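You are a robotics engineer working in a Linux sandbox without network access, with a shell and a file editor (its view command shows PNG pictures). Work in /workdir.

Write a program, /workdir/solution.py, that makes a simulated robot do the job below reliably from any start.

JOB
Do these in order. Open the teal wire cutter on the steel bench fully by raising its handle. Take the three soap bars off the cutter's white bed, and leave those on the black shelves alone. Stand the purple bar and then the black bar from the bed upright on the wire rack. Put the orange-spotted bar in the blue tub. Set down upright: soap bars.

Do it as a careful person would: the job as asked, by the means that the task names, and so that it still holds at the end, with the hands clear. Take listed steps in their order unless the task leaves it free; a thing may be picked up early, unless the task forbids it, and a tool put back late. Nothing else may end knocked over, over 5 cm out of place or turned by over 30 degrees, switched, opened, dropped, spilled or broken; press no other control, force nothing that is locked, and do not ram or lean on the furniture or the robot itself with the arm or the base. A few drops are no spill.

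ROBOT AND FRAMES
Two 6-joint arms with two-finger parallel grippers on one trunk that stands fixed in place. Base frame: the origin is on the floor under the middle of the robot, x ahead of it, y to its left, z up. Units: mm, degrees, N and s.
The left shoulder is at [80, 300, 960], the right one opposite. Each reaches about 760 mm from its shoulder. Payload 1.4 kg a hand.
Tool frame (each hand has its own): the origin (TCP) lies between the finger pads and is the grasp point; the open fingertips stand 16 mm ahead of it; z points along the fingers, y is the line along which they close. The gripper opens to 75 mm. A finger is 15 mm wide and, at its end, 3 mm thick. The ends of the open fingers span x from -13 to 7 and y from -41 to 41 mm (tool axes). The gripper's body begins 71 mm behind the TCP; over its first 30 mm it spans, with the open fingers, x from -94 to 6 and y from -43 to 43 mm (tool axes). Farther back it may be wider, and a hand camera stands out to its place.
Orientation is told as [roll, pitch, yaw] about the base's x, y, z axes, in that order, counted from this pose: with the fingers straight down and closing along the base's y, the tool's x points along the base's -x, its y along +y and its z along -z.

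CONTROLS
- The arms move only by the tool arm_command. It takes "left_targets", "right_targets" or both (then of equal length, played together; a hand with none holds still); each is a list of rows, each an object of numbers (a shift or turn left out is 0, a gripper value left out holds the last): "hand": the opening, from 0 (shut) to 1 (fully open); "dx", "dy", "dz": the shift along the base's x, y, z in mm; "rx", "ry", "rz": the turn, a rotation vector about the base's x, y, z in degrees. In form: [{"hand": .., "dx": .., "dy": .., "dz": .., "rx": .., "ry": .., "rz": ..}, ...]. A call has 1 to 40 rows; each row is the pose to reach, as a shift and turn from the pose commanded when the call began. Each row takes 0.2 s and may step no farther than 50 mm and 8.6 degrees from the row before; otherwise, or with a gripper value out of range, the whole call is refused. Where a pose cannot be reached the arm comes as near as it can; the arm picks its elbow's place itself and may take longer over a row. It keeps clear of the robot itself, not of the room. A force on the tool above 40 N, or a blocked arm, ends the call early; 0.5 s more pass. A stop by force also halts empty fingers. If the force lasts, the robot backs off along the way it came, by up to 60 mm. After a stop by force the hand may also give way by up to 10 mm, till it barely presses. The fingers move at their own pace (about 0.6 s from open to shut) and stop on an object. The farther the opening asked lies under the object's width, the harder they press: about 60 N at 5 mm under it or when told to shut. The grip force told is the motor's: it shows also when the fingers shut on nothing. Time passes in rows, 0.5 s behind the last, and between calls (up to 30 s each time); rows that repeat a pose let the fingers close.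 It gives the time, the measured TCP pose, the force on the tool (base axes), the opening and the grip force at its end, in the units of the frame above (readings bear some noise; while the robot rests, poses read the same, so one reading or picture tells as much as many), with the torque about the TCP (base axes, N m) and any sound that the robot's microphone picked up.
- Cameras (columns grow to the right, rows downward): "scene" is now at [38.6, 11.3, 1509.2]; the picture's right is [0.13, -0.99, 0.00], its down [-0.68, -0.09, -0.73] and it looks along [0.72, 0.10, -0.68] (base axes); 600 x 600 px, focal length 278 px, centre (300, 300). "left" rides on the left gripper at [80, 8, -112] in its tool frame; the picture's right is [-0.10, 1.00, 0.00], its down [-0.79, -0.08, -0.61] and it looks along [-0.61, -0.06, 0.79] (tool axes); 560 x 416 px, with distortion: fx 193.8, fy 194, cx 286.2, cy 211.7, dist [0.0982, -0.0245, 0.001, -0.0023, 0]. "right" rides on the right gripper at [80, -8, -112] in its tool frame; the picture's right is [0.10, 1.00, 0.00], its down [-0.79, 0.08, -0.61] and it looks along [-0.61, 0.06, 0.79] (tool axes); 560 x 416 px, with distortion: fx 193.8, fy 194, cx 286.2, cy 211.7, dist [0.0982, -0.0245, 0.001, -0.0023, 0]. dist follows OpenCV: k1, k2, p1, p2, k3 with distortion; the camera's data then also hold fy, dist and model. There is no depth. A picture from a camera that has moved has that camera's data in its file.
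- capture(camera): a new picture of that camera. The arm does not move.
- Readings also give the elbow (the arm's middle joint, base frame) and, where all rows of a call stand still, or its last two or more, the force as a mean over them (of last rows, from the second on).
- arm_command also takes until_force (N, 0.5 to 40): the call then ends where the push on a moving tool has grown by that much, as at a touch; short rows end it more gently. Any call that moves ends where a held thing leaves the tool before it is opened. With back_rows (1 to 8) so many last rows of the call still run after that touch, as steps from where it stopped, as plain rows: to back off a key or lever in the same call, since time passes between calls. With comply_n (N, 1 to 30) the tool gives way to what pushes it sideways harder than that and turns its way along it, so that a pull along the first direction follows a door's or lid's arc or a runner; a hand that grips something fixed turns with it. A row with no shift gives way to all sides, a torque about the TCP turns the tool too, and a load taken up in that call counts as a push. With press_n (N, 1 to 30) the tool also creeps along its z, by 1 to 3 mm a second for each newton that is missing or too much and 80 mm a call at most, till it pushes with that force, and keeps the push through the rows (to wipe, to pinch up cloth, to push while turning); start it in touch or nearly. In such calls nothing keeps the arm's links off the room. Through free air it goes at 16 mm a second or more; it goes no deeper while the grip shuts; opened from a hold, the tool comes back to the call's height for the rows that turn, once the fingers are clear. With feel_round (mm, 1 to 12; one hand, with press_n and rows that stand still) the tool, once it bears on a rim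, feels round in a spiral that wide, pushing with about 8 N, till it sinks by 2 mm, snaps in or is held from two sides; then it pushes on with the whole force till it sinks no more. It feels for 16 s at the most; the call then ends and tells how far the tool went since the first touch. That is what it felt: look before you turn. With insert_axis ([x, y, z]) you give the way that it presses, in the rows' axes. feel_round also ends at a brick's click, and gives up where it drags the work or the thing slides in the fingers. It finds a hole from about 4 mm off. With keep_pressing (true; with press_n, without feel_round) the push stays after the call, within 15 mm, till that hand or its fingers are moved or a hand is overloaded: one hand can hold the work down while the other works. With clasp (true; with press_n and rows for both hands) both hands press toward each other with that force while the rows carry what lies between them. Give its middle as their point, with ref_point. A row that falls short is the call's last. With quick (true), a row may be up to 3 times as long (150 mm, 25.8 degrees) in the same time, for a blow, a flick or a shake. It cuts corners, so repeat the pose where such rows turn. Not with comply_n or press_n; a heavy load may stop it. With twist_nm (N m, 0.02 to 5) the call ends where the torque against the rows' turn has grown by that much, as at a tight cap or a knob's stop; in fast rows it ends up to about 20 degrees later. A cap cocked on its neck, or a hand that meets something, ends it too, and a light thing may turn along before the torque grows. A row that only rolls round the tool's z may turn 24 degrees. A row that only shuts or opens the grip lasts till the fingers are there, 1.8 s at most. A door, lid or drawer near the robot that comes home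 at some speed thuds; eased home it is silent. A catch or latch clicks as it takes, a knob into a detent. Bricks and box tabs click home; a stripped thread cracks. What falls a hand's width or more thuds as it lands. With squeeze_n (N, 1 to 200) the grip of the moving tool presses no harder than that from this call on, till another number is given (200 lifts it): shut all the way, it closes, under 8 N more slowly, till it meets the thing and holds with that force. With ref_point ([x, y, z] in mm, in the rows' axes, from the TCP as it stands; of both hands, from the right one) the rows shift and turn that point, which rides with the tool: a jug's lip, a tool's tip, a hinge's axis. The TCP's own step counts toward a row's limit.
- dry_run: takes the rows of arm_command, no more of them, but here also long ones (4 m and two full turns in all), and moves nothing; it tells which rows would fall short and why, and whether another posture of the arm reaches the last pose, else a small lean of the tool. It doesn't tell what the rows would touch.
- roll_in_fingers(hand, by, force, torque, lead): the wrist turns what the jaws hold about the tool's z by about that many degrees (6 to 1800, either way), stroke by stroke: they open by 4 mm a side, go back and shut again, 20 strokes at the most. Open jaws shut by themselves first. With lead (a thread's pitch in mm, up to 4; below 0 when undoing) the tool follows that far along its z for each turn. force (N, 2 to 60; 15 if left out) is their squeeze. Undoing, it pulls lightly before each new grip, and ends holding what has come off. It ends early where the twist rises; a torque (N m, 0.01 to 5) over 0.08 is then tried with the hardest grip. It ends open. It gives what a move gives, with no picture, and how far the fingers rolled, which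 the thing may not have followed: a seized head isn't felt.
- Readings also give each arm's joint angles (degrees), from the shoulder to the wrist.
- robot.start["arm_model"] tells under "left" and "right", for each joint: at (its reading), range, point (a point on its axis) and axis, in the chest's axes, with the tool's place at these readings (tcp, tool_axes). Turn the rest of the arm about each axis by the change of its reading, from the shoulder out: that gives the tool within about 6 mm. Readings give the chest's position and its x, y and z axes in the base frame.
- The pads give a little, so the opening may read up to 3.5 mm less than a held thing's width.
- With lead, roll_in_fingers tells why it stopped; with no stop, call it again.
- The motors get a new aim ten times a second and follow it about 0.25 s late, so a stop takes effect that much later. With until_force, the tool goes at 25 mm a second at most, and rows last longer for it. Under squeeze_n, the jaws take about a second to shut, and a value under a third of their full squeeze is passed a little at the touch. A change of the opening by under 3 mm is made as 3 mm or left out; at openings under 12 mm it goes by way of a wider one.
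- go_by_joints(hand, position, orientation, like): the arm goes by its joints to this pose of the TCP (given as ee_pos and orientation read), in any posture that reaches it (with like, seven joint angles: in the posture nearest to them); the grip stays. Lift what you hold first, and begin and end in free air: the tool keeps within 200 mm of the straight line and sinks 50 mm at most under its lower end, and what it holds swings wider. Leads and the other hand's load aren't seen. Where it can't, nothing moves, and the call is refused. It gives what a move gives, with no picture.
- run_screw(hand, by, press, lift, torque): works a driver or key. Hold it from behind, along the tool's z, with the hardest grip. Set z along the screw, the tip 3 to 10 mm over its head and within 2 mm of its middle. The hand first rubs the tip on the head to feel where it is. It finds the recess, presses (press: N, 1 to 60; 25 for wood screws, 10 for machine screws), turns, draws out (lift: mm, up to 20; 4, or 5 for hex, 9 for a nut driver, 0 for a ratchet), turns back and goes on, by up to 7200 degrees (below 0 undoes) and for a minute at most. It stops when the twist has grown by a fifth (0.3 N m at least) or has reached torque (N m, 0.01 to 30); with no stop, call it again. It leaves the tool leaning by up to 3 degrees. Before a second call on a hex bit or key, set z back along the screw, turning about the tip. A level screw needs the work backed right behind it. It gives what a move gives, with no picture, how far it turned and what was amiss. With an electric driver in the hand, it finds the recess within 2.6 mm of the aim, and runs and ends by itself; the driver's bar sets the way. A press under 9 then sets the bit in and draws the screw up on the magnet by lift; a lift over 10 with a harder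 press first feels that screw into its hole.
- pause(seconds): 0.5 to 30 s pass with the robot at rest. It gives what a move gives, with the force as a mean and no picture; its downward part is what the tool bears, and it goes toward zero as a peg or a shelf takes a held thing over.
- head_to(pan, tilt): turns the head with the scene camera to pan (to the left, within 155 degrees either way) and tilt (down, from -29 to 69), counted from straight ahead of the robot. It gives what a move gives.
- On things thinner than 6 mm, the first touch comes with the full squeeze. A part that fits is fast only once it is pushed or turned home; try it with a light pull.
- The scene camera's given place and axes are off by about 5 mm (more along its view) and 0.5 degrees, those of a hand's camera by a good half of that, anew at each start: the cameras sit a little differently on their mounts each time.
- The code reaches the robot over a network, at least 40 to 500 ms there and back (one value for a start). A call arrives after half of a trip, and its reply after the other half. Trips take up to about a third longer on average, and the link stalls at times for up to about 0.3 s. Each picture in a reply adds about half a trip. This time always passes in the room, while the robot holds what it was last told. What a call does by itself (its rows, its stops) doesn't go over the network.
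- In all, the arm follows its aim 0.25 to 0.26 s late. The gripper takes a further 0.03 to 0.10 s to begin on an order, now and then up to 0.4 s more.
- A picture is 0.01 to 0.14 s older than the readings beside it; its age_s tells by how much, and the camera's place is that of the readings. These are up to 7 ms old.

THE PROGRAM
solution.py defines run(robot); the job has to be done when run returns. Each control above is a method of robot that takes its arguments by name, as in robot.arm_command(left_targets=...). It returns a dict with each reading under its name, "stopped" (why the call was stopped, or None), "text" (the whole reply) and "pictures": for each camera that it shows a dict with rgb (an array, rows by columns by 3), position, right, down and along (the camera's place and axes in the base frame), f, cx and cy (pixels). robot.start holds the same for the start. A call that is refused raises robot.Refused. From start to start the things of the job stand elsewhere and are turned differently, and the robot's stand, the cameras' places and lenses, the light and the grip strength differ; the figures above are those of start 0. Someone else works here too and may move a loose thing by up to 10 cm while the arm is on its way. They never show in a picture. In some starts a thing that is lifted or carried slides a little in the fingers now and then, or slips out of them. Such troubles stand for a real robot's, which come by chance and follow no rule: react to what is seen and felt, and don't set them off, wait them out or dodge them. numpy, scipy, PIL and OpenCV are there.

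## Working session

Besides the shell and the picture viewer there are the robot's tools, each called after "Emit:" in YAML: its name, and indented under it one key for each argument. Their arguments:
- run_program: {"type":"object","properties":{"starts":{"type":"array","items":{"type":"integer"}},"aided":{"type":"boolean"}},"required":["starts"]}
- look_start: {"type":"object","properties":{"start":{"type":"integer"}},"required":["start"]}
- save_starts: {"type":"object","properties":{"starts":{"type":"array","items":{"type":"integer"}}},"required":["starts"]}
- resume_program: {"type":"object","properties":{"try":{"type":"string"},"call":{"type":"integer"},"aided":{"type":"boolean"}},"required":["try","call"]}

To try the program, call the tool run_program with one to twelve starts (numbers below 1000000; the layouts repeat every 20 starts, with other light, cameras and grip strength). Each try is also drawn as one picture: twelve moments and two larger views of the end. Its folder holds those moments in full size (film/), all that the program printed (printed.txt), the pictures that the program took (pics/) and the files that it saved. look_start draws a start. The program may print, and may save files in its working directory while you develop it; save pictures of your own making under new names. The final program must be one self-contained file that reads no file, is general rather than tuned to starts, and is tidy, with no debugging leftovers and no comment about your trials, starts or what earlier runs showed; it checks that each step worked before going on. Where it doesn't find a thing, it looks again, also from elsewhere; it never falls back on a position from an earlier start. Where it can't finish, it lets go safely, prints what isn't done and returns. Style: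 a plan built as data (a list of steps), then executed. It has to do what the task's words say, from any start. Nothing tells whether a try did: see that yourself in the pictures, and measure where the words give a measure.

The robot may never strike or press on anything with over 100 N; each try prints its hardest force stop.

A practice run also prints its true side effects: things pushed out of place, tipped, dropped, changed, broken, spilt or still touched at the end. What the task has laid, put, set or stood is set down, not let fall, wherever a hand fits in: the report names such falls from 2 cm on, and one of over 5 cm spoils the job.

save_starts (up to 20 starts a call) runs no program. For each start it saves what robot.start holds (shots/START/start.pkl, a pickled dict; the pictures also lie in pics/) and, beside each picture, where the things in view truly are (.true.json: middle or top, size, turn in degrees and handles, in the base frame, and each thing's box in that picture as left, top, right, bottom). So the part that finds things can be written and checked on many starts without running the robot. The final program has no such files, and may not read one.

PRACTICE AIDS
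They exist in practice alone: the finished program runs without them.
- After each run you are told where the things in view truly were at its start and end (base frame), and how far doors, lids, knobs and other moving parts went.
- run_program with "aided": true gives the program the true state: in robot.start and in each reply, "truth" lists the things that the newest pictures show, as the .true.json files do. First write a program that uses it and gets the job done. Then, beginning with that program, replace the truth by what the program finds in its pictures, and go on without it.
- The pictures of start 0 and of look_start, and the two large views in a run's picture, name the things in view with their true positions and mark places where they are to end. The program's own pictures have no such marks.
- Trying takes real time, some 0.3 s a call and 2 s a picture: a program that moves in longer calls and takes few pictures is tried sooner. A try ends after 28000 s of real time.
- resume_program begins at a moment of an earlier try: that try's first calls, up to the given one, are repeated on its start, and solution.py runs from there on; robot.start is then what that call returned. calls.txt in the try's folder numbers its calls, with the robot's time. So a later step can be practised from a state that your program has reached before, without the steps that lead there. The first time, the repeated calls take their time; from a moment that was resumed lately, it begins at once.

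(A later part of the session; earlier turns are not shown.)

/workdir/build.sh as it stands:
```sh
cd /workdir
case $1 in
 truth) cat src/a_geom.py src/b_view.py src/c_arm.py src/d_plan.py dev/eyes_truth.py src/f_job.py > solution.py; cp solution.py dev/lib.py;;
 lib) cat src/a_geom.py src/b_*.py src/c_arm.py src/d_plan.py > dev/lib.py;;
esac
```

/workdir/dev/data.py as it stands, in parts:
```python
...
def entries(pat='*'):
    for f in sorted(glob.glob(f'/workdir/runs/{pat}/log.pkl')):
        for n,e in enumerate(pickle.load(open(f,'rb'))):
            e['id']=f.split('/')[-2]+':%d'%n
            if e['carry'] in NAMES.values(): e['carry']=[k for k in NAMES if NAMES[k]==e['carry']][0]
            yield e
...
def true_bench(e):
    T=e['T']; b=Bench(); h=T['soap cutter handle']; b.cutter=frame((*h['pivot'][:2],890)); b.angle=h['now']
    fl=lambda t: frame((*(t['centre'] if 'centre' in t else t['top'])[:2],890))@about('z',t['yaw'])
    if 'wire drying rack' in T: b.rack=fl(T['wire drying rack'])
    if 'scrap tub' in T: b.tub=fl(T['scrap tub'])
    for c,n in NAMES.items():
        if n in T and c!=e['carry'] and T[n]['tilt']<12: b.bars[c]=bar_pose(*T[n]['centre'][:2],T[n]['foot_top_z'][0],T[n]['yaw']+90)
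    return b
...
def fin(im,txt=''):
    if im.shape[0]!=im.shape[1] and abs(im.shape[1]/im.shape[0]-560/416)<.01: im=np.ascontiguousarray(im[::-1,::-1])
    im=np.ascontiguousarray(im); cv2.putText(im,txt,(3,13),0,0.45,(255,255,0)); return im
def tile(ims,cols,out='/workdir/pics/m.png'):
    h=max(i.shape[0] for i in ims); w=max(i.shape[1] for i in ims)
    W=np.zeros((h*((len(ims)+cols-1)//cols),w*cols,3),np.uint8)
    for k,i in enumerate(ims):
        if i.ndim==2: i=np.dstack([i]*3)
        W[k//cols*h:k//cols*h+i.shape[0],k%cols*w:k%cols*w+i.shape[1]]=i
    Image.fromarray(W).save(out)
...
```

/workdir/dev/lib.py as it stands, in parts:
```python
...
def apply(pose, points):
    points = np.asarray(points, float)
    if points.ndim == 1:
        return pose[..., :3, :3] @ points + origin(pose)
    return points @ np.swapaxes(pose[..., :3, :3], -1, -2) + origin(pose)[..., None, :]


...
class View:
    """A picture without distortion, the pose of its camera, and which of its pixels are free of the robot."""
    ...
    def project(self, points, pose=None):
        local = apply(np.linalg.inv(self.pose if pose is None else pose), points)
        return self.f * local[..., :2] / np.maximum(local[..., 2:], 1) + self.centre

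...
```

```bash
cd /workdir && cat src/d_plan.py
```

```text
# ---------------------------------------------------------------- what is known of the bench

class Site:
    """Where a bar rests: how high it is lifted from there and how it is then drawn clear."""

    def __init__(self, name, lift, shun=(0, 0, 0), draw=(0, 0, 0), stand_off=80):
        self.name, self.stand_off = name, stand_off
        self.lift = UP * lift + shun
        self.clear = UP * lift + draw

    def exit(self, tool):
        return [tool, shifted(tool, self.lift), shifted(tool, self.clear)]

    def entry(self, tool, share=1.0):
        return tool @ frame((0, 0, -share * self.stand_off))


SITES = {"rack": Site("rack", 48), "bench": Site("bench", 48), "tub": Site("tub", 105, stand_off=100)}


class Bench:
    """The poses of the things, as last seen."""

    def __init__(self):
        self.cutter = self.angle = self.rack = self.tub = self.crumbs = None
        self.bars = {}

    def fixtures(self):
        boxes = cutter_boxes(self.cutter, self.angle)
        boxes += [] if self.tub is None else tub_boxes(self.tub)
        return boxes + ([] if self.rack is None else [rack_box(self.rack)])

    def things(self, without=None):
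        return self.fixtures() + [Box(bar, BAR_HALF, colour) for colour, bar in self.bars.items() if colour != without]

    def extent(self):
        """The lowest and highest corner of the work area, in the cutter's frame."""
        poses, halves = stack([b for b in self.things() if b.kind != "arch"])
        corners = apply(np.linalg.inv(self.cutter) @ poses, CORNERS * halves[:, None]).reshape(-1, 3)
        return corners.min(0), corners.max(0)

    def obstacles(self, without=None):
        """The things, the bench, and the space beside and behind the work area, where other things stand."""
        low, high = self.extent()
        return self.things(without) + [
            box(self.cutter, (BENCH_FRONT, -1500, -40), (900, 1500, 0), "bench"),
            box(self.cutter, (BENCH_FRONT - 400, -1500, -40), (BENCH_FRONT - 35, 1500, 600), "brink"),
            box(self.cutter, (BENCH_FRONT + 40, low[1] - 130, 0), (900, -1500, 250), "clutter"),
            box(self.cutter, (BENCH_FRONT + 40, high[1] + 130, 0), (900, 1500, 250), "clutter"),
            box(self.cutter, (high[0] + 40, -1500, 0), (900, 1500, 140), "clutter")]

    def support(self, points):
        """The name and the height of what lies under each point."""
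        names = np.full(points.shape[:-1], "bench")
        heights = np.zeros(points.shape[:-1])
        tops = [("bed", self.cutter @ frame((-74.5, 0, 0)), (55.5, 181), BED_TOP),
                ("rack", self.rack, RACK_HALF, RACK_TOP), ("tub", self.tub, TUB_HALF, TUB_FLOOR)]
        for name, pose, half, height in tops:
            if pose is not None:
                over = (np.abs(apply(np.linalg.inv(pose), points)[..., :2]) < half).all(-1)
                names, heights = np.where(over, name, names), np.where(over, height, heights)
        return names, heights + BENCH_TOP

    def site(self, bar):
        name = str(self.support(origin(bar))[0])
        if name != "bed":
            return SITES[name]
        ahead = self.cutter[:3, 0]
        front, back = np.percentile(apply(np.linalg.inv(self.cutter) @ bar, CORNERS * BAR_HALF)[:, 0], (0, 100))
        return Site("bed", 52, ahead * np.clip(-124 - front, -22, 3), ahead * (-153 - back))

    def with_bar(self, colour, bar):
        other = copy.copy(self)
        other.bars = dict(self.bars, **{colour: bar})
        return other

    def spots(self, place, colour):
        """Upright poses for a bar on the rack or in the tub, and a price for each."""
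        others = [b for b in self.things(colour) if b.kind != "rack"]
        if place == "rack":
            along, skew, yaw = grid(span(80, 20), (-55, -45, -30, -15, 0, 15, 30, 45, 55), (90, 270)).T
            spots = self.rack @ bar_pose(along, 0, RACK_TOP, yaw + skew)
            room = gap(others, apply(spots, BAR_BALLS)).min(1)
            prices = (np.abs(skew) / 32) ** 3 + np.maximum(np.abs(along) - 60, 0) / 10 + np.maximum(60 - room, 0) ** 2 / 150
            return spots[room > 16], prices[room > 16]
        x, y, yaw = grid(span(30, 10), span(30, 10), np.arange(0, 360, 15)).T
        spots = self.tub @ bar_pose(x, y, TUB_FLOOR, yaw)
        room = gap(others, apply(spots, BAR_BALLS)).min(1)
        prices = np.maximum(28 - room, 0) / 4
        for crumb in self.crumbs:
            beyond = np.abs(apply(np.linalg.inv(spots), apply(self.tub, crumb))[:, :2]) - BAR_HALF[:2]
            prices += np.clip(1 - norm(np.maximum(beyond, 0)) / 22, 0, 1) ** 2 * 25
        best = np.argsort(np.where(room > 16, prices, np.inf))[:min(160, np.sum(room > 16))]
        return spots[best], prices[best]

    def rests(self, colour):
        """Poses on the open bench where a bar can be put down to take it anew, and a price for each."""
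        low, high = self.extent()
        x, y, yaw = grid(np.arange(BENCH_FRONT + 55, -60, 45), np.arange(low[1], high[1], 60), np.arange(0, 360, 30)).T
        rests = self.cutter @ bar_pose(x, y, 0, yaw)
        room = gap(self.things(colour), apply(rests, BAR_BALLS)).min(1)
        return rests[room > 25], (np.maximum(BENCH_FRONT + 110 - x, 0) / 25)[room > 25]


# ---------------------------------------------------------------- planning grasps and set-downs

def grasp_set():
    """Tool poses in a bar's frame, the bar's size between the fingers, and a price for each."""
    grasps = []
    for yaw, tilt in itertools.product((0, 90, 180, 270), range(-175, 181, 5)):
        tool = tool_pose((0, 0, 0), yaw, tilt)
        from_top = np.sign(round(-tool[2, 2], 3))
        if yaw % 180 == 0:
            for height in (12, 20) if tilt > 55 else (12,):
                at = UP * height * from_top - 3 * tool[:3, 2]
                grasps.append((shifted(tool, at), 2 * BAR_HALF[1], abs(tilt - 55) / 25 + (height - 12) / 10))
        elif tilt % 10 == 0:
            at = UP * 8 * from_top - np.array([0, 9 * np.sign(round(tool[1, 2], 3)), 0])
            grasps.append((shifted(tool, at), 2 * BAR_HALF[0], 8.0))
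    return [np.array(column) for column in zip(*grasps)]


GRASPS, GRASP_WIDTHS, GRASP_PRICES = grasp_set()
RELEASES = np.minimum(GRASP_WIDTHS + 24, FULL_OPENING)
REGRASP_PRICE = 14
Move = namedtuple("Move", "price hand grasp site spot")


def visit_prices(arm, site, bars, boxes, picking, chosen=True):
    """What it costs to pick or to place each bar pose with each grasp; inf where it cannot be done."""
    tools = bars[:, None] @ GRASPS[None]
    price = np.full(tools.shape[:2], np.inf)
    spots, grasps = np.nonzero((tools[..., 2, 2] < -0.25) & chosen)
    tools = tools[spots, grasps]
    stations = site.exit(tools) + [site.entry(tools), site.entry(tools, 0.5)]
    margin = np.min([arm.margin(station) for station in stations], 0)
    openings = np.full(len(tools), FULL_OPENING) if picking else RELEASES[grasps]
    room = np.where(margin > 3, 99.0, 0)
    for station, opening in itertools.product(stations, np.unique(openings)):
        keep = (room > 0.5) & (openings == opening)
        room[keep] = np.minimum(room[keep], arm.clearance(station[keep], boxes, opening))
    keep = room > 0.5
    price[spots[keep], grasps[keep]] = (np.maximum(0, 1 - margin[keep] / 20) ** 2 * 6
                                        + np.maximum(0, 1 - room[keep] / 25) ** 2 * 10)
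    return price


def cheapest(hand, site, spots, total, count=6):
    order = np.argsort(total, axis=None)[:count]
    return [Move(total[s, g], hand, g, site, spots[s])
            for s, g in zip(*np.unravel_index(order, total.shape)) if np.isfinite(total[s, g])]


def picking_prices(arms, bench, colour):
    bar, boxes = bench.bars[colour], bench.obstacles(colour)
    return {hand: visit_prices(arm, bench.site(bar), bar[None], boxes, True)[0] + GRASP_PRICES for hand, arm in arms.items()}


def placing_prices(arms, bench, colour, place):
    spots, prices = bench.spots(place, colour)
    boxes = bench.obstacles(colour)
    return spots, {hand: visit_prices(arm, SITES[place], spots, boxes, False) + prices[:, None] for hand, arm in arms.items()}


def leave_room(arms, bench, colour, place, follower, spots, there):
    """Keep a few spots that lie apart, each dearer by what the following bar would then cost."""
    extra, tried = np.full(len(spots), np.inf), []
    for hand in arms:
        least = (there[hand] + GRASP_PRICES).min(1)
        for n in np.argsort(least)[:np.isfinite(least).sum()]:
            if all(hand != other or norm(origin(spots[n]) - origin(spots[k])) > 10 for other, k in tried):
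                tried.append((hand, n))
    for n in {n for _, n in tried}:
        later = bench.with_bar(colour, spots[n])
        here, after = picking_prices(arms, later, follower), placing_prices(arms, later, follower, place)[1]
        extra[n] = min((after[hand] + np.minimum(here[hand], GRASP_PRICES + REGRASP_PRICE)).min(initial=60) for hand in arms)
    return {hand: there[hand] + (extra - extra.min(initial=60))[:, None] for hand in arms}


def plan_moves(arms, bench, colour, place, follower=None):
    """Ways to move a bar next, the best first: to its place, or to a rest from where another grasp gets it on."""
    boxes, goal = bench.obstacles(colour), SITES[place]
    here = picking_prices(arms, bench, colour)
    spots, there = placing_prices(arms, bench, colour, place)
    if follower:
        there = leave_room(arms, bench, colour, place, follower, spots, there)
    moves = [move for hand in arms for move in cheapest(hand, goal, spots, there[hand] + here[hand])]
    if len(spots) and min((move.price for move in moves), default=np.inf) > REGRASP_PRICE:
        rests, rest_prices = bench.rests(colour)
        at_rest = {hand: visit_prices(arm, SITES["bench"], rests, boxes, True) for hand, arm in arms.items()}
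        onward = {hand: there[hand].min(0) for hand in arms}
        for _ in range(2):
            from_rest = np.min([(at_rest[hand] + GRASP_PRICES + onward[hand]).min(1) for hand in arms], 0)
            via = {hand: at_rest[hand] + (from_rest + rest_prices + REGRASP_PRICE)[:, None] for hand in arms}
            onward = {hand: np.minimum(onward[hand], via[hand].min(0)) for hand in arms}
        moves += [move for hand in arms for move in cheapest(hand, SITES["bench"], rests, via[hand] + here[hand])]
    return sorted(moves, key=lambda move: move.price)


HandleGrip = namedtuple("HandleGrip", "hand side yaw tilt spin depth end")


def handle_pose(cutter, grip, angle, back=0):
    """The tool pose that holds the handle with the cutter open by this angle, or stands back from there."""
    at = apply(hinge(cutter, angle), HANDLE + np.multiply.outer(grip.side, (0, 1, 0))[..., None, :])[..., 0, :]
    return tool_pose(at, heading(cutter) + grip.yaw, grip.tilt, grip.spin) @ frame(np.multiply.outer(grip.depth - back, UP))


def plan_handle(arms, bench, depths, opening, spare):
    """The grip on the handle that lets a hand take it farthest, with its lower finger clear of the pegs."""
    def around(angle):
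        return [b for b in cutter_boxes(bench.cutter, angle) if b.kind != "handle"]

    options = grid(span(120, 20), span(30, 10), range(65, 101, 5), (90, -90), depths)
    ends = np.arange(min(round(bench.angle) + 3, 84), 84.5)
    best = []
    for hand, arm in arms.items():
        grips = HandleGrip(hand, *options.T, None)
        start, stand_off = (handle_pose(bench.cutter, grips, bench.angle, back) for back in (0, 70))
        margin = np.minimum(arm.margin(start), arm.margin(stand_off))
        within = [np.minimum(*(arm.margin(handle_pose(bench.cutter, grips, end, back)) for back in (0, 60))) for end in ends]
        reach = np.cumprod(np.array(within) > spare, 0).sum(0)
        room = arm.clearance(start, around(bench.angle), opening)
        over_pegs = np.zeros(len(options))
        for n in np.unique(reach[reach > 0]):
            last = handle_pose(bench.cutter, grips, ends[n - 1])[reach == n]
            over_pegs[reach == n] = arm.clearance(last, around(ends[n - 1]), min(opening, HANDLE_RELEASE))
        score = (2 * reach + np.minimum(margin, 20) / 4 + np.minimum(room, 15) / 2 + np.minimum(over_pegs, 6)
                 - np.abs(grips.yaw) / 8 - np.abs(grips.side) / 80 + grips.depth / 3)
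        score[(margin < 3) | (room < 4) | (reach == 0)] = -np.inf
        n = score.argmax()
        best.append((score[n], HandleGrip(hand, *options[n], ends[reach[n] - 1])))
    score, grip = max(best, key=lambda option: option[0])
    if not np.isfinite(score):
        raise Trouble("the handle is out of reach")
    return grip


def hand_camera(hand):
    """The pose of a hand's camera in its tool frame; its x is the picture's right and its z the line of sight."""
    side = 1 if hand == "left" else -1
    right, down = np.array([-0.098 * side, 0.9952, 0]), np.array([-0.7864, -0.0775 * side, -0.6124])
    return frame((80, 8 * side, -112), np.array([right, down, np.cross(right, down)]).T)


def vantage(arms, bench, points, distance=230):
    """Hands and tool poses from which a hand's camera has the points in plain view, the best first."""
    random = np.random.default_rng(1)
    boxes, found = bench.obstacles(), []
    for hand, arm in arms.items():
        count = 20000
        around = points.mean(0) + random.uniform((-200, -150, 70), (120, 150, 320), (count, 3))
        tools = tool_pose(around, *random.uniform((-70, -10, -100), (70, 80, 100), (count, 3)).T)
        seen = apply(np.linalg.inv(tools @ hand_camera(hand)), points)
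        slopes = seen[..., :2] / np.maximum(seen[..., 2:], 1)
        framed = ((np.abs(slopes[..., 0]) < 1.1) & (slopes[..., 1] > -0.9) & (slopes[..., 1] < -0.12)).all(1)
        tools = tools[framed & (arm.margin(tools) > 10)]
        tools = tools[arm.clearance(tools, boxes) > 35][:250]
        for tool in tools:
            eye = origin(tool @ hand_camera(hand))
            lengths = norm(points - eye)
            hidden = cast(bench.things(), eye, (points - eye) / lengths[:, None])[1] < lengths - 5
            steepness = (eye[2] - points[:, 2].mean()) / lengths.mean()
            found.append((3 * hidden.mean() + abs(lengths.mean() / distance - 1) - steepness, hand, tool))
    return [(hand, tool) for _, hand, tool in sorted(found, key=lambda option: option[0])]
```

```bash
cd /workdir && cat src/f_job.py && cat dev/eyes_truth.py && cat dev/data.py
```

```text
# ---------------------------------------------------------------- the job

ATTEMPTS = 7


class Job:
    """The moves that the steps of the plan are made of."""

    def __init__(self, robot):
        self.body, self.bench = Body(robot), Bench()
        self.eyes = Eyes(robot, self.body, self.bench)
        self.doubted = {}

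    def begin(self):
        for hand, arm in self.body.arms.items():
            start = self.body.aim[hand]
            if origin(start)[2] < 1000:
                self.body.line(hand, shifted(start, (-25, 0, 130)), pace=30)
            self.body.follow(hand, arm.fold(self.body.aim[hand]), 38)
        self.eyes.survey()

    def route(self, hand, goal, carried=None, held=None, start=None):
        start = self.body.aim[hand] if start is None else start
        opening = FULL_OPENING if held is None else max(self.body.opening(hand), 30)
        return self.body.arms[hand].route(start, goal, self.bench.obstacles(carried), opening, held)

    def travel(self, hand, goal, carried=None, held=None):
        way = self.route(hand, goal, carried, held)
        if way is None:
            raise Trouble(f"no free way for the {hand} hand")
        self.checked(self.body.follow(hand, way, 38 if held is None else 28))
        self.body.trim(hand)

    @staticmethod
    def checked(cut):
        if cut and cut != OUT_OF_REACH:
            raise Trouble(cut)

    def park(self, hand):
        """Back the hand away from whatever it is near, and fold the arm."""
        body, arm = self.body, self.body.arms[hand]
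        for _ in range(4):
            if norm(origin(body.aim[hand]) - origin(arm.rest())) < 60:
                break
            here = body.aim[hand]
            exits = [here, here @ frame((0, 0, -60)), shifted(here, 60 * UP), shifted(here, 60 * UP) @ frame((0, 0, -60))]
            room = [arm.clearance(pose, self.bench.obstacles(), body.opening(hand)) if arm.margin(pose) > 0 else -99
                    for pose in exits]
            way = self.route(hand, arm.rest()) if room[0] > 8 else None
            if way is None:
                body.line(hand, exits[1 + np.argmax(room[1:])])
                way = self.route(hand, arm.rest())
            if way is not None:
                body.follow(hand, way, 38)
        body.rebase(hand, np.eye(4))
        body.trim(hand)
        if body.opening(hand) < FULL_OPENING - 2:
            body.grip(hand, FULL_OPENING)

    def stand_back_and_look(self):
        for hand in HANDS:
            self.park(hand)
        self.eyes.survey()

    # ---- the cutter

    def cutter_is_open(self):
        return self.bench.angle > (81 if self.eyes.nudges < 2 else 74)

    def open_cutter(self):
        """Swing the handle up in a pinch; where the arm is too short for all of that, push it on with the fingertips."""
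        body, bench = self.body, self.bench
        pinch = bench.angle < 65
        opening = HANDLE_OPENING if pinch else 11
        grip = plan_handle(body.arms, bench, (3,) if pinch else (-24,), opening, 6 if pinch else 1.5)
        hand, angle = grip.hand, bench.angle
        body.grip(hand, opening)
        for back in (70, 35) if pinch else (50, 20):
            self.travel(hand, handle_pose(bench.cutter, grip, angle, back))
            self.eyes.hand_view(hand)
        if pinch:
            self.checked(body.line(hand, handle_pose(bench.cutter, grip, angle)))
            self.eyes.dev(hand, "hat")
            body.grip(hand, 0)
            self.eyes.dev(hand, "hpinch")
        if not pinch or 12 < body.opening(hand) < 26:
            body.line(hand, *(handle_pose(bench.cutter, grip, a) for a in np.linspace(angle, grip.end, 8)), pace=10)
            angle = bench.angle = grip.end
            self.eyes.dev(hand, 'hend')
        self.eyes.nudges += not pinch
        if pinch:
            body.grip(hand, HANDLE_RELEASE)
        body.line(hand, shifted(handle_pose(bench.cutter, grip, angle, 60), 6 * UP), pace=16)
        self.eyes.dev(hand, 'after')

    # ---- the bars

    def bar_is_placed(self, colour, place):
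        bar = self.bench.bars.get(colour)
        return bar is not None and is_upright(bar) and self.bench.site(bar).name == place

    def move_bar(self, colour, place, follower=None):
        """One pick and set-down: to the bar's place if an arm can, else to a rest on the bench."""
        bench = self.bench
        if colour not in bench.bars or getattr(bench, place) is None:
            return self.search(colour, place)
        if place == "tub" and bench.crumbs is None:
            self.look_into_tub()
        site = bench.site(bench.bars[colour])
        for move in plan_moves(self.body.arms, bench, colour, place, follower):
            tool, held = bench.bars[colour] @ GRASPS[move.grasp], np.linalg.inv(GRASPS[move.grasp])
            over_spot = move.site.exit(move.spot @ GRASPS[move.grasp])[-1]
            if (self.route(move.hand, site.entry(tool)) is not None
                    and self.route(move.hand, over_spot, colour, held, site.exit(tool)[-1]) is not None):
                break
        else:
            raise Trouble(f"no way to move the {colour} bar")
        print(f"{colour} bar: from the {site.name} to the {move.site.name} with the {move.hand} hand")
        self.pick(colour, move)
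        self.place(colour, move)

    def pick(self, colour, move):
        body, bench, hand, grasp = self.body, self.bench, move.hand, GRASPS[move.grasp]
        site = bench.site(bench.bars[colour])
        self.travel(hand, site.entry(bench.bars[colour] @ grasp))
        for share in (0.45, 0):
            self.sight_bar(hand, colour)
            self.checked(body.line(hand, site.entry(bench.bars[colour] @ grasp, share), pace=14))
        tool, site = bench.bars[colour] @ grasp, bench.site(bench.bars[colour])
        self.eyes.dev(hand, "at")
        body.grip(hand, 0)
        if abs(body.opening(hand) - GRASP_WIDTHS[move.grasp]) > 5:
            body.grip(hand, FULL_OPENING)
            body.line(hand, site.entry(tool))
            raise Trouble(f"the fingers did not close on the {colour} bar")
        self.eyes.carried = colour
        body.loaded[hand] = True
        for pose in site.exit(tool)[1:]:
            cut = body.line(hand, pose, pace=12)
            self.check_hold(colour, move, cut)
            self.eyes.dev(hand, "lift")
            body.trim(hand)

    def sight_bar(self, hand, colour):
        """Correct the hand's and the bar's pose by the hand's own camera."""
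        bar = self.bench.bars[colour]
        seen = self.eyes.bar_ahead(hand, colour)
        if seen is not None and norm(origin(seen) - origin(bar)) < 18:
            self.bench.bars[colour] = seen
        elif colour not in self.doubted or norm(self.doubted[colour] - origin(bar)) > 8:
            self.doubted[colour] = origin(bar)
            raise Trouble(f"the {colour} bar is not where it was seen")

    def check_hold(self, colour, move, cut):
        if self.body.opening(move.hand) < GRASP_WIDTHS[move.grasp] - 8 or "left the tool" in (cut or ""):
            self.eyes.dev(move.hand, "lost")
            self.eyes.carried = None
            self.body.loaded[move.hand] = False
            del self.bench.bars[colour]
            raise Trouble(f"the {colour} bar slipped from the fingers")

    def place(self, colour, move):
        body, bench, hand, site = self.body, self.bench, move.hand, move.site
        spot, held = move.spot, np.linalg.inv(GRASPS[move.grasp])
        for _ in range(3):
            way = self.route(hand, site.exit(spot @ np.linalg.inv(held))[-1], colour, held)
            self.check_hold(colour, move, body.follow(hand, way, 28))
            body.trim(hand)
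            held = self.eyes.bar_in_hand(hand, colour, held)
            if site.name == "bench":
                break
            before = getattr(bench, site.name)
            self.eyes.recheck(site.name)
            spot = getattr(bench, site.name) @ np.linalg.inv(before) @ spot
            if norm(origin(getattr(bench, site.name)) - origin(before)) < 12:
                break
        tool = spot @ np.linalg.inv(held)
        self.check_hold(colour, move, body.line(hand, site.exit(tool)[-1], shifted(tool, 12 * UP), pace=14))
        self.eyes.dev(hand, "near")
        self.check_hold(colour, move, body.line(hand, shifted(tool, -2 * UP), pace=5))
        body.loaded[hand] = False
        for depth in (7, 20):
            self.check_hold(colour, move, body.line(hand, shifted(tool, -depth * UP), pace=5))
            self.eyes.dev(hand, "down")
            if body.lag(hand)[2] > 0:
                break
        body.grip(hand, RELEASES[move.grasp])
        self.eyes.carried = None
        bench.bars[colour] = spot
        body.line(hand, site.entry(tool), pace=16)
        self.eyes.dev(hand, "after")

    def look_into_tub(self):
        floor = apply(self.bench.tub, grid((-50, 50), (-50, 50), (TUB_FLOOR,)))
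        hand, pose = vantage(self.body.arms, self.bench, floor)[0]
        self.travel(hand, pose)
        self.eyes.inspect_tub(hand)
        self.park(hand)

    def search(self, colour, place):
        raise Trouble(f"the {colour} bar or the {place} is not in sight")


Step = namedtuple("Step", "words is_done attempt")
PLAN = [
    Step("open the cutter", Job.cutter_is_open, Job.open_cutter),
    Step("stand the purple bar on the rack",
         partial(Job.bar_is_placed, colour="purple", place="rack"),
         partial(Job.move_bar, colour="purple", place="rack", follower="black")),
    Step("stand the black bar on the rack",
         partial(Job.bar_is_placed, colour="black", place="rack"),
         partial(Job.move_bar, colour="black", place="rack")),
    Step("stand the orange-spotted bar in the tub",
         partial(Job.bar_is_placed, colour="orange", place="tub"),
         partial(Job.move_bar, colour="orange", place="tub")),
]


def execute(job, plan):
    """Attempt the first step that does not hold, look again, and so on. Returns the steps left undone."""
    attempts = Counter()
    while True:
        undone = [step for step in plan if not step.is_done(job)]
        if not undone or attempts[undone[0].words] == ATTEMPTS:
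            return undone
        step = undone[0]
        attempts[step.words] += 1
        try:
            step.attempt(job)
        except Trouble as trouble:
            print(f"{step.words}: {trouble}")
        job.stand_back_and_look()


def run(robot):
    job = Job(robot)
    try:
        job.begin()
        for step in execute(job, PLAN):
            print("not done:", step.words)
    finally:
        job.eyes.finish()

import pickle
NAMES = {"purple": "lavender soap bar", "black": "charcoal soap bar", "orange": "orange-spotted soap bar"}
class Eyes:
    nudges = 0; carried = None
    def __init__(s, robot, body, bench):
        s.robot, s.body, s.bench = robot, body, bench; s.T = {}; s.log = []; s.note(robot.start); s.out = []
    def note(s, r):
        for t in r['truth']:
            if 'centre' in t: s.T[t['name'] + (str(t['size']) + str(t['centre'][2] > 893) + str(t['yaw']) if 'crumb' in t['name'] else '')] = t
    def cap(s, cam, tag):
        old = dict(s.T); r = s.robot.capture(camera=cam); s.note(r)
        for k, v in s.T.items():
            if k in old and 'peg' not in k and 'crumb' not in k and 'handle' not in k and k != NAMES.get(s.carried) and norm(np.array(v['centre']) - old[k]['centre']) > 9 and not (tag == 'after' and 'bar' in k):
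                print('   MOVED', k, old[k]['centre'], v['centre'], v.get('yaw'), v.get('tilt'), tag, len(s.log))
        s.log.append(dict(cam=cam, tag=tag, pic=r['pictures'][cam], T=dict(s.T), seen=[t['name'] for t in r['truth']], reading={k: v for k, v in s.body.reading.items() if k not in ('pictures', 'truth', 'text')}, carry=s.carried, aim={h: s.body.aim[h] for h in HANDS}, bars=dict(s.bench.bars)))
    def bar(s, n):
        t = s.T[NAMES[n]]; c = t['centre']
        if t['tilt'] > 10: print('   FALLEN', t); return None
        return bar_pose(c[0], c[1], t['foot_top_z'][0], t['yaw'] + 90)
    def flat(s, n):
        t = s.T[n]; return frame((*t['centre'][:2], BENCH_TOP)) @ about('z', t['yaw'])
    def survey(s):
        s.cap('scene', 'parked'); b = s.bench; h = s.T['soap cutter handle']
        b.cutter = frame((*h['pivot'][:2], BENCH_TOP)); 
        if b.angle is not None and abs(b.angle - h['now']) > 0.5: print('angle', h['now'])
        b.angle = h['now']; b.rack = s.flat('wire drying rack'); b.tub = s.flat('scrap tub')
        for n in NAMES:
            p = s.bar(n)
            if p is None: b.bars.pop(n, None)
            else:
                if n in b.bars and norm(origin(p) - origin(b.bars[n])) > 2.5: print('   off', n, (origin(p) - origin(b.bars[n])).round(), s.T[NAMES[n]]['tilt'])
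                b.bars[n] = p
    def hand_view(s, hand):
        s.cap(hand, 'handle'); r = s.body.read_pose(hand)
        s.body.rebase(hand, np.linalg.inv(r) @ shifted(r, (0, 0, -11)))
    def bar_ahead(s, hand, colour):
        s.cap(hand, 'pre'); p = s.bar(colour); old = s.bench.bars[colour]
        if p is not None and p[:3, 0] @ old[:3, 0] < 0: p = p @ about('z', 180)
        return p
    def bar_in_hand(s, hand, colour, held):
        s.dev(hand, 'preplace'); return held
    def recheck(s, place):
        s.cap('scene', 'preplace'); new = s.flat('wire drying rack' if place == 'rack' else 'scrap tub'); setattr(s.bench, place, new)
    def inspect_tub(s, hand):
        s.cap(hand, 'tub'); s.bench.crumbs = [apply(np.linalg.inv(s.bench.tub), t['centre']) for k, t in s.T.items() if 'crumb' in k and t['centre'][2] > 893]; print(np.round(s.bench.crumbs).tolist())
    def dev(s, hand, tag):
        s.cap(hand, tag)
        if tag == 'lost': s.cap('scene', tag)
        if s.carried:
            t = s.T[NAMES[s.carried]]; rel = (np.array(t['centre']) - origin(s.body.pose(hand)))
            s.out.append(f"{tag} z{rel[2]:.0f} t{t['tilt']} f{t['foot_top_z'][0]-890:.0f} lag{s.body.lag(hand)[2]:.0f}")
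        elif tag[0] == 'h': s.out.append(f"{tag} {s.body.lag(hand).round()} w{s.body.opening(hand)} a{s.T['soap cutter handle']['now']}")
        if tag in ('after', 'lost'): print('   ', ' | '.join(s.out)); s.out = []
    def finish(s): pickle.dump(s.log, open('log.pkl', 'wb'))
import sys,glob,pickle,time; sys.path.insert(0,'/workdir/dev')
from lib import *
from PIL import Image
np.set_printoptions(linewidth=200,suppress=True,precision=1)
NAMES = {"purple": "lavender soap bar", "black": "charcoal soap bar", "orange": "orange-spotted soap bar"}
def entries(pat='*'):
    for f in sorted(glob.glob(f'/workdir/runs/{pat}/log.pkl')):
        for n,e in enumerate(pickle.load(open(f,'rb'))):
            e['id']=f.split('/')[-2]+':%d'%n
            if e['carry'] in NAMES.values(): e['carry']=[k for k in NAMES if NAMES[k]==e['carry']][0]
            yield e
def read_pose(e,h):
    rd=e['reading']; return frame(rd[h+'_ee_pos'],Rotation.from_euler('xyz',rd[h+'_orientation'],degrees=True).as_matrix())@FINGERS_DOWN
def true_bench(e):
    T=e['T']; b=Bench(); h=T['soap cutter handle']; b.cutter=frame((*h['pivot'][:2],890)); b.angle=h['now']
    fl=lambda t: frame((*(t['centre'] if 'centre' in t else t['top'])[:2],890))@about('z',t['yaw'])
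    if 'wire drying rack' in T: b.rack=fl(T['wire drying rack'])
    if 'scrap tub' in T: b.tub=fl(T['scrap tub'])
    for c,n in NAMES.items():
        if n in T and c!=e['carry'] and T[n]['tilt']<12: b.bars[c]=bar_pose(*T[n]['centre'][:2],T[n]['foot_top_z'][0],T[n]['yaw']+90)
    return b
def overlay(v,boxes,k=1.5,crop=None,col=(255,0,0),im=None):
    if im is None: im=cv2.resize(np.clip(v.rgb,0,255).astype(np.uint8),None,fx=k,fy=k,interpolation=cv2.INTER_CUBIC)
    eye=origin(v.pose); boxes=[b for b in boxes if b.kind not in('wires','pegs','arch')]
    for b in boxes:
        c=apply(b.pose,CORNERS*b.half)
        P=np.concatenate([np.linspace(c[i],c[j],max(2,int(norm(c[i]-c[j])/4))) for i,j in EDGES]); D=P-eye; L=norm(D)
        ok=(cast(boxes,eye,D/L[:,None])[1]>L-1)&(D@v.pose[:3,2]>20)
        for u in v.project(P[ok]):
            if np.abs(u).max()<2000: cv2.circle(im,tuple(((u+.5)*k-.5).round().astype(int).tolist()),0,col)
    return im
def fin(im,txt=''):
    if im.shape[0]!=im.shape[1] and abs(im.shape[1]/im.shape[0]-560/416)<.01: im=np.ascontiguousarray(im[::-1,::-1])
    im=np.ascontiguousarray(im); cv2.putText(im,txt,(3,13),0,0.45,(255,255,0)); return im
def tile(ims,cols,out='/workdir/pics/m.png'):
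    h=max(i.shape[0] for i in ims); w=max(i.shape[1] for i in ims)
    W=np.zeros((h*((len(ims)+cols-1)//cols),w*cols,3),np.uint8)
    for k,i in enumerate(ims):
        if i.ndim==2: i=np.dstack([i]*3)
        W[k//cols*h:k//cols*h+i.shape[0],k%cols*w:k%cols*w+i.shape[1]]=i
    Image.fromarray(W).save(out)
def shot(s,cam='scene'): return pickle.load(open(f'/workdir/shots/{s}/start.pkl','rb'))['pictures'][cam]
```

```bash
cd /workdir && ls runs && python3 - <<'E'
import sys; sys.path.insert(0,'dev')
from data import *
from collections import Counter
for pat in ['005_start0','007_start20','007_start27']:
    print(pat,[(e['id'].split(':')[1],e['cam'][0],e['tag']) for e in entries(pat)])
E
```

```text
002_start3
003_start9
004_start9
005_start0
006_start1
006_start6
006_start7
007_start20
007_start23
007_start27
008_start23
008_start40
009_start22
009_start23
009_start26
005_start0 [('0', 's', 'parked'), ('1', 'l', 'handle_pre'), ('2', 's', 'handle'), ('3', 's', 'handle'), ('4', 's', 'handle'), ('5', 's', 'handle'), ('6', 'l', 'handle_post'), ('7', 's', 'parked'), ('8', 'r', 'pre'), ('9', 's', 'pre'), ('10', 'r', 'at'), ('11', 'r', 'grip'), ('12', 'r', 'grip'), ('13', 'r', 'lifted'), ('14', 'r', 'preplace'), ('15', 's', 'preplace'), ('16', 'r', 'near'), ('17', 'r', 'down'), ('18', 'r', 'released'), ('19', 'r', 'after'), ('20', 's', 'parked'), ('21', 'r', 'survey'), ('22', 'r', 'pre'), ('23', 's', 'pre'), ('24', 'r', 'at'), ('25', 'r', 'grip'), ('26', 'r', 'grip'), ('27', 'r', 'lifted'), ('28', 'r', 'preplace'), ('29', 's', 'preplace'), ('30', 'r', 'near'), ('31', 'r', 'down'), ('32', 'r', 'released'), ('33', 'r', 'after'), ('34', 's', 'parked'), ('35', 'r', 'survey'), ('36', 'r', 'pre'), ('37', 's', 'pre'), ('38', 'r', 'at'), ('39', 'r', 'grip'), ('40', 'r', 'grip'), ('41',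 'r', 'lifted'), ('42', 'r', 'preplace'), ('43', 's', 'preplace'), ('44', 'r', 'near'), ('45', 'r', 'down'), ('46', 'r', 'released'), ('47', 'r', 'after'), ('48', 's', 'parked')]
007_start20 [('0', 's', 'parked'), ('1', 'l', 'handle'), ('2', 'l', 'handle'), ('3', 's', 'parked'), ('4', 'r', 'pre'), ('5', 'r', 'pre'), ('6', 'r', 'at'), ('7', 'r', 'lift'), ('8', 'r', 'lift'), ('9', 'r', 'preplace'), ('10', 's', 'preplace'), ('11', 'r', 'down'), ('12', 'r', 'after'), ('13', 's', 'parked'), ('14', 'r', 'pre'), ('15', 'r', 'pre'), ('16', 'r', 'at'), ('17', 'r', 'lift'), ('18', 'r', 'lift'), ('19', 'r', 'preplace'), ('20', 's', 'preplace'), ('21', 'r', 'down'), ('22', 'r', 'after'), ('23', 's', 'parked'), ('24', 'l', 'tub'), ('25', 'l', 'pre'), ('26', 'l', 'pre'), ('27', 'l', 'at'), ('28', 'l', 'lift'), ('29', 'l', 'lift'), ('30', 'l', 'preplace'), ('31', 's', 'preplace'), ('32', 'l', 'down'), ('33', 'l', 'after'), ('34', 's', 'parked')]
007_start27 [('0', 's', 'parked'), ('1', 'l', 'handle'), ('2', 'l', 'handle'), ('3', 's', 'parked'), ('4', 'l', 'handle'), ('5', 'l', 'handle'), ('6', 's', 'parked'), ('7', 'l', 'pre'), ('8', 'l', 'pre'), ('9', 'l', 'at'), ('10', 'l', 'lift'), ('11', 'l', 'lift'), ('12', 'l', 'preplace'), ('13', 'l', 'down'), ('14', 'l', 'after'), ('15', 's', 'parked'), ('16', 'r', 'pre'), ('17', 'r', 'pre'), ('18', 'r', 'at'), ('19', 'r', 'lift'), ('20', 'r', 'lift'), ('21', 'r', 'preplace'), ('22', 's', 'preplace'), ('23', 'r', 'down'), ('24', 'r', 'after'), ('25', 's', 'parked'), ('26', 'l', 'pre'), ('27', 'l', 'pre'), ('28', 'l', 'at'), ('29', 'l', 'lift'), ('30', 'l', 'lift'), ('31', 'l', 'preplace'), ('32', 'l', 'down'), ('33', 'l', 'after'), ('34', 's', 'parked'), ('35', 'r', 'pre'), ('36', 'r', 'pre'), ('37', 'r', 'at'), ('38', 'r', 'lift'), ('39', 'r',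 'lift'), ('40', 'r', 'preplace'), ('41', 's', 'preplace'), ('42', 'r', 'down'), ('43', 'r', 'after'), ('44', 's', 'parked'), ('45', 'l', 'tub'), ('46', 'l', 'pre'), ('47', 'l', 'pre'), ('48', 'l', 'at'), ('49', 'l', 'lift'), ('50', 'l', 'lift'), ('51', 'l', 'preplace'), ('52', 's', 'preplace'), ('53', 'l', 'down'), ('54', 'l', 'after'), ('55', 's', 'parked')]
```

View /workdir/start0/pics/000_scene.png

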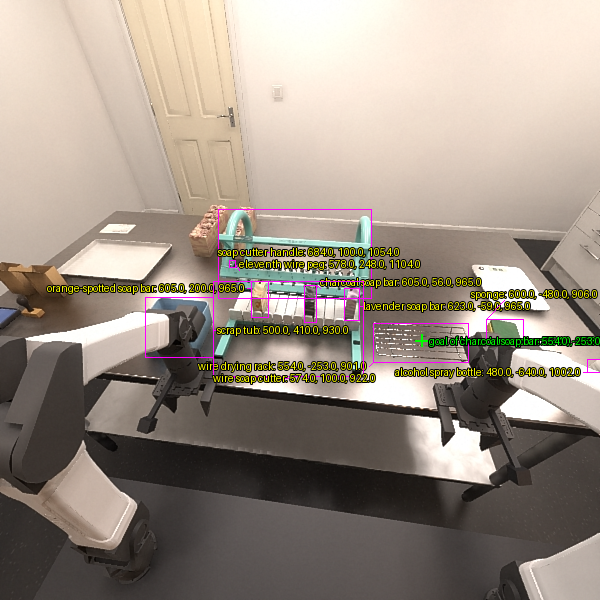

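```bash
cd /workdir && sh build.sh lib && OMP_NUM_THREADS=1 python3 - <<'E'
import sys; sys.path.insert(0,'dev')
from data import *
ims=[]
for pat,ids in [('007_start20',(3,23)),('007_start27',(6,15,25,55)),('006_start1',(0,)),('006_start7',(0,))]:
    for e in entries(pat):
        if int(e['id'].split(':')[1]) in ids:
            v=View(e['pic']); b=true_bench(e)
            c=v.project(apply(b.cutter,np.array([[-130,-50,40.]])))[0].astype(int)
            im=np.clip(v.rgb,0,255).astype(np.uint8)
            im=cv2.copyMakeBorder(im,200,200,200,200,0)[c[1]+200-60:c[1]+200+60,c[0]+200-170:c[0]+200+170]
            ims.append(fin(cv2.resize(im,None,fx=2.6,fy=2.6,interpolation=cv2.INTER_CUBIC),e['id']))
tile(ims,2)
E
```

```text
(no output)
```

View /workdir/pics/m.png

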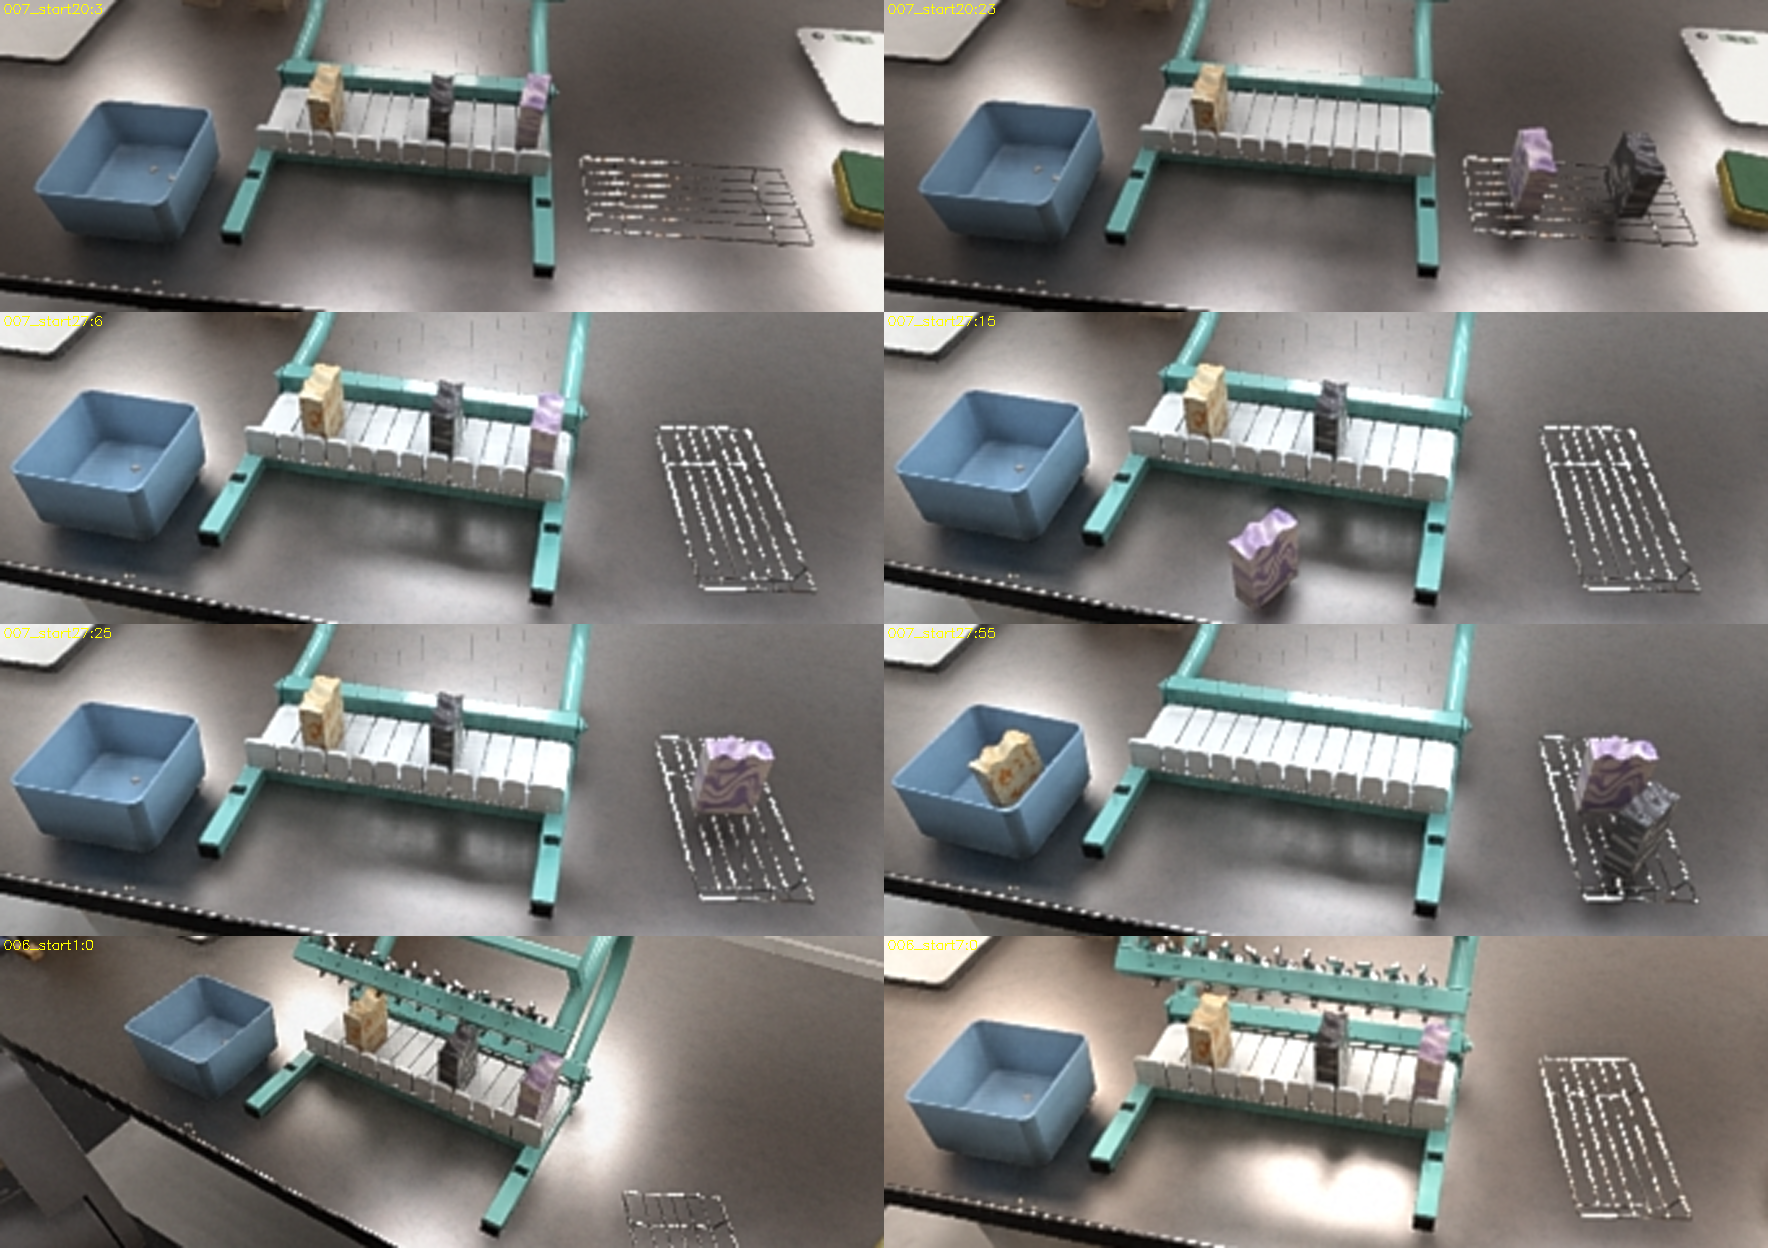

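```bash
cd /workdir && OMP_NUM_THREADS=1 python3 - <<'E'
import sys; sys.path.insert(0,'dev')
from data import *
ims=[]
for pat,ids in [('007_start20',(4,5,6,9,14,15,19,25,26)),('007_start27',(16,35,45))]:
    for e in entries(pat):
        if int(e['id'].split(':')[1]) in ids:
            v=View(e['pic'])
            im=np.clip(v.rgb,0,255).astype(np.uint8)
            ims.append(fin(im,e['id']+' '+e['tag']))
tile(ims,3)
E
```

```text
(no output)
```

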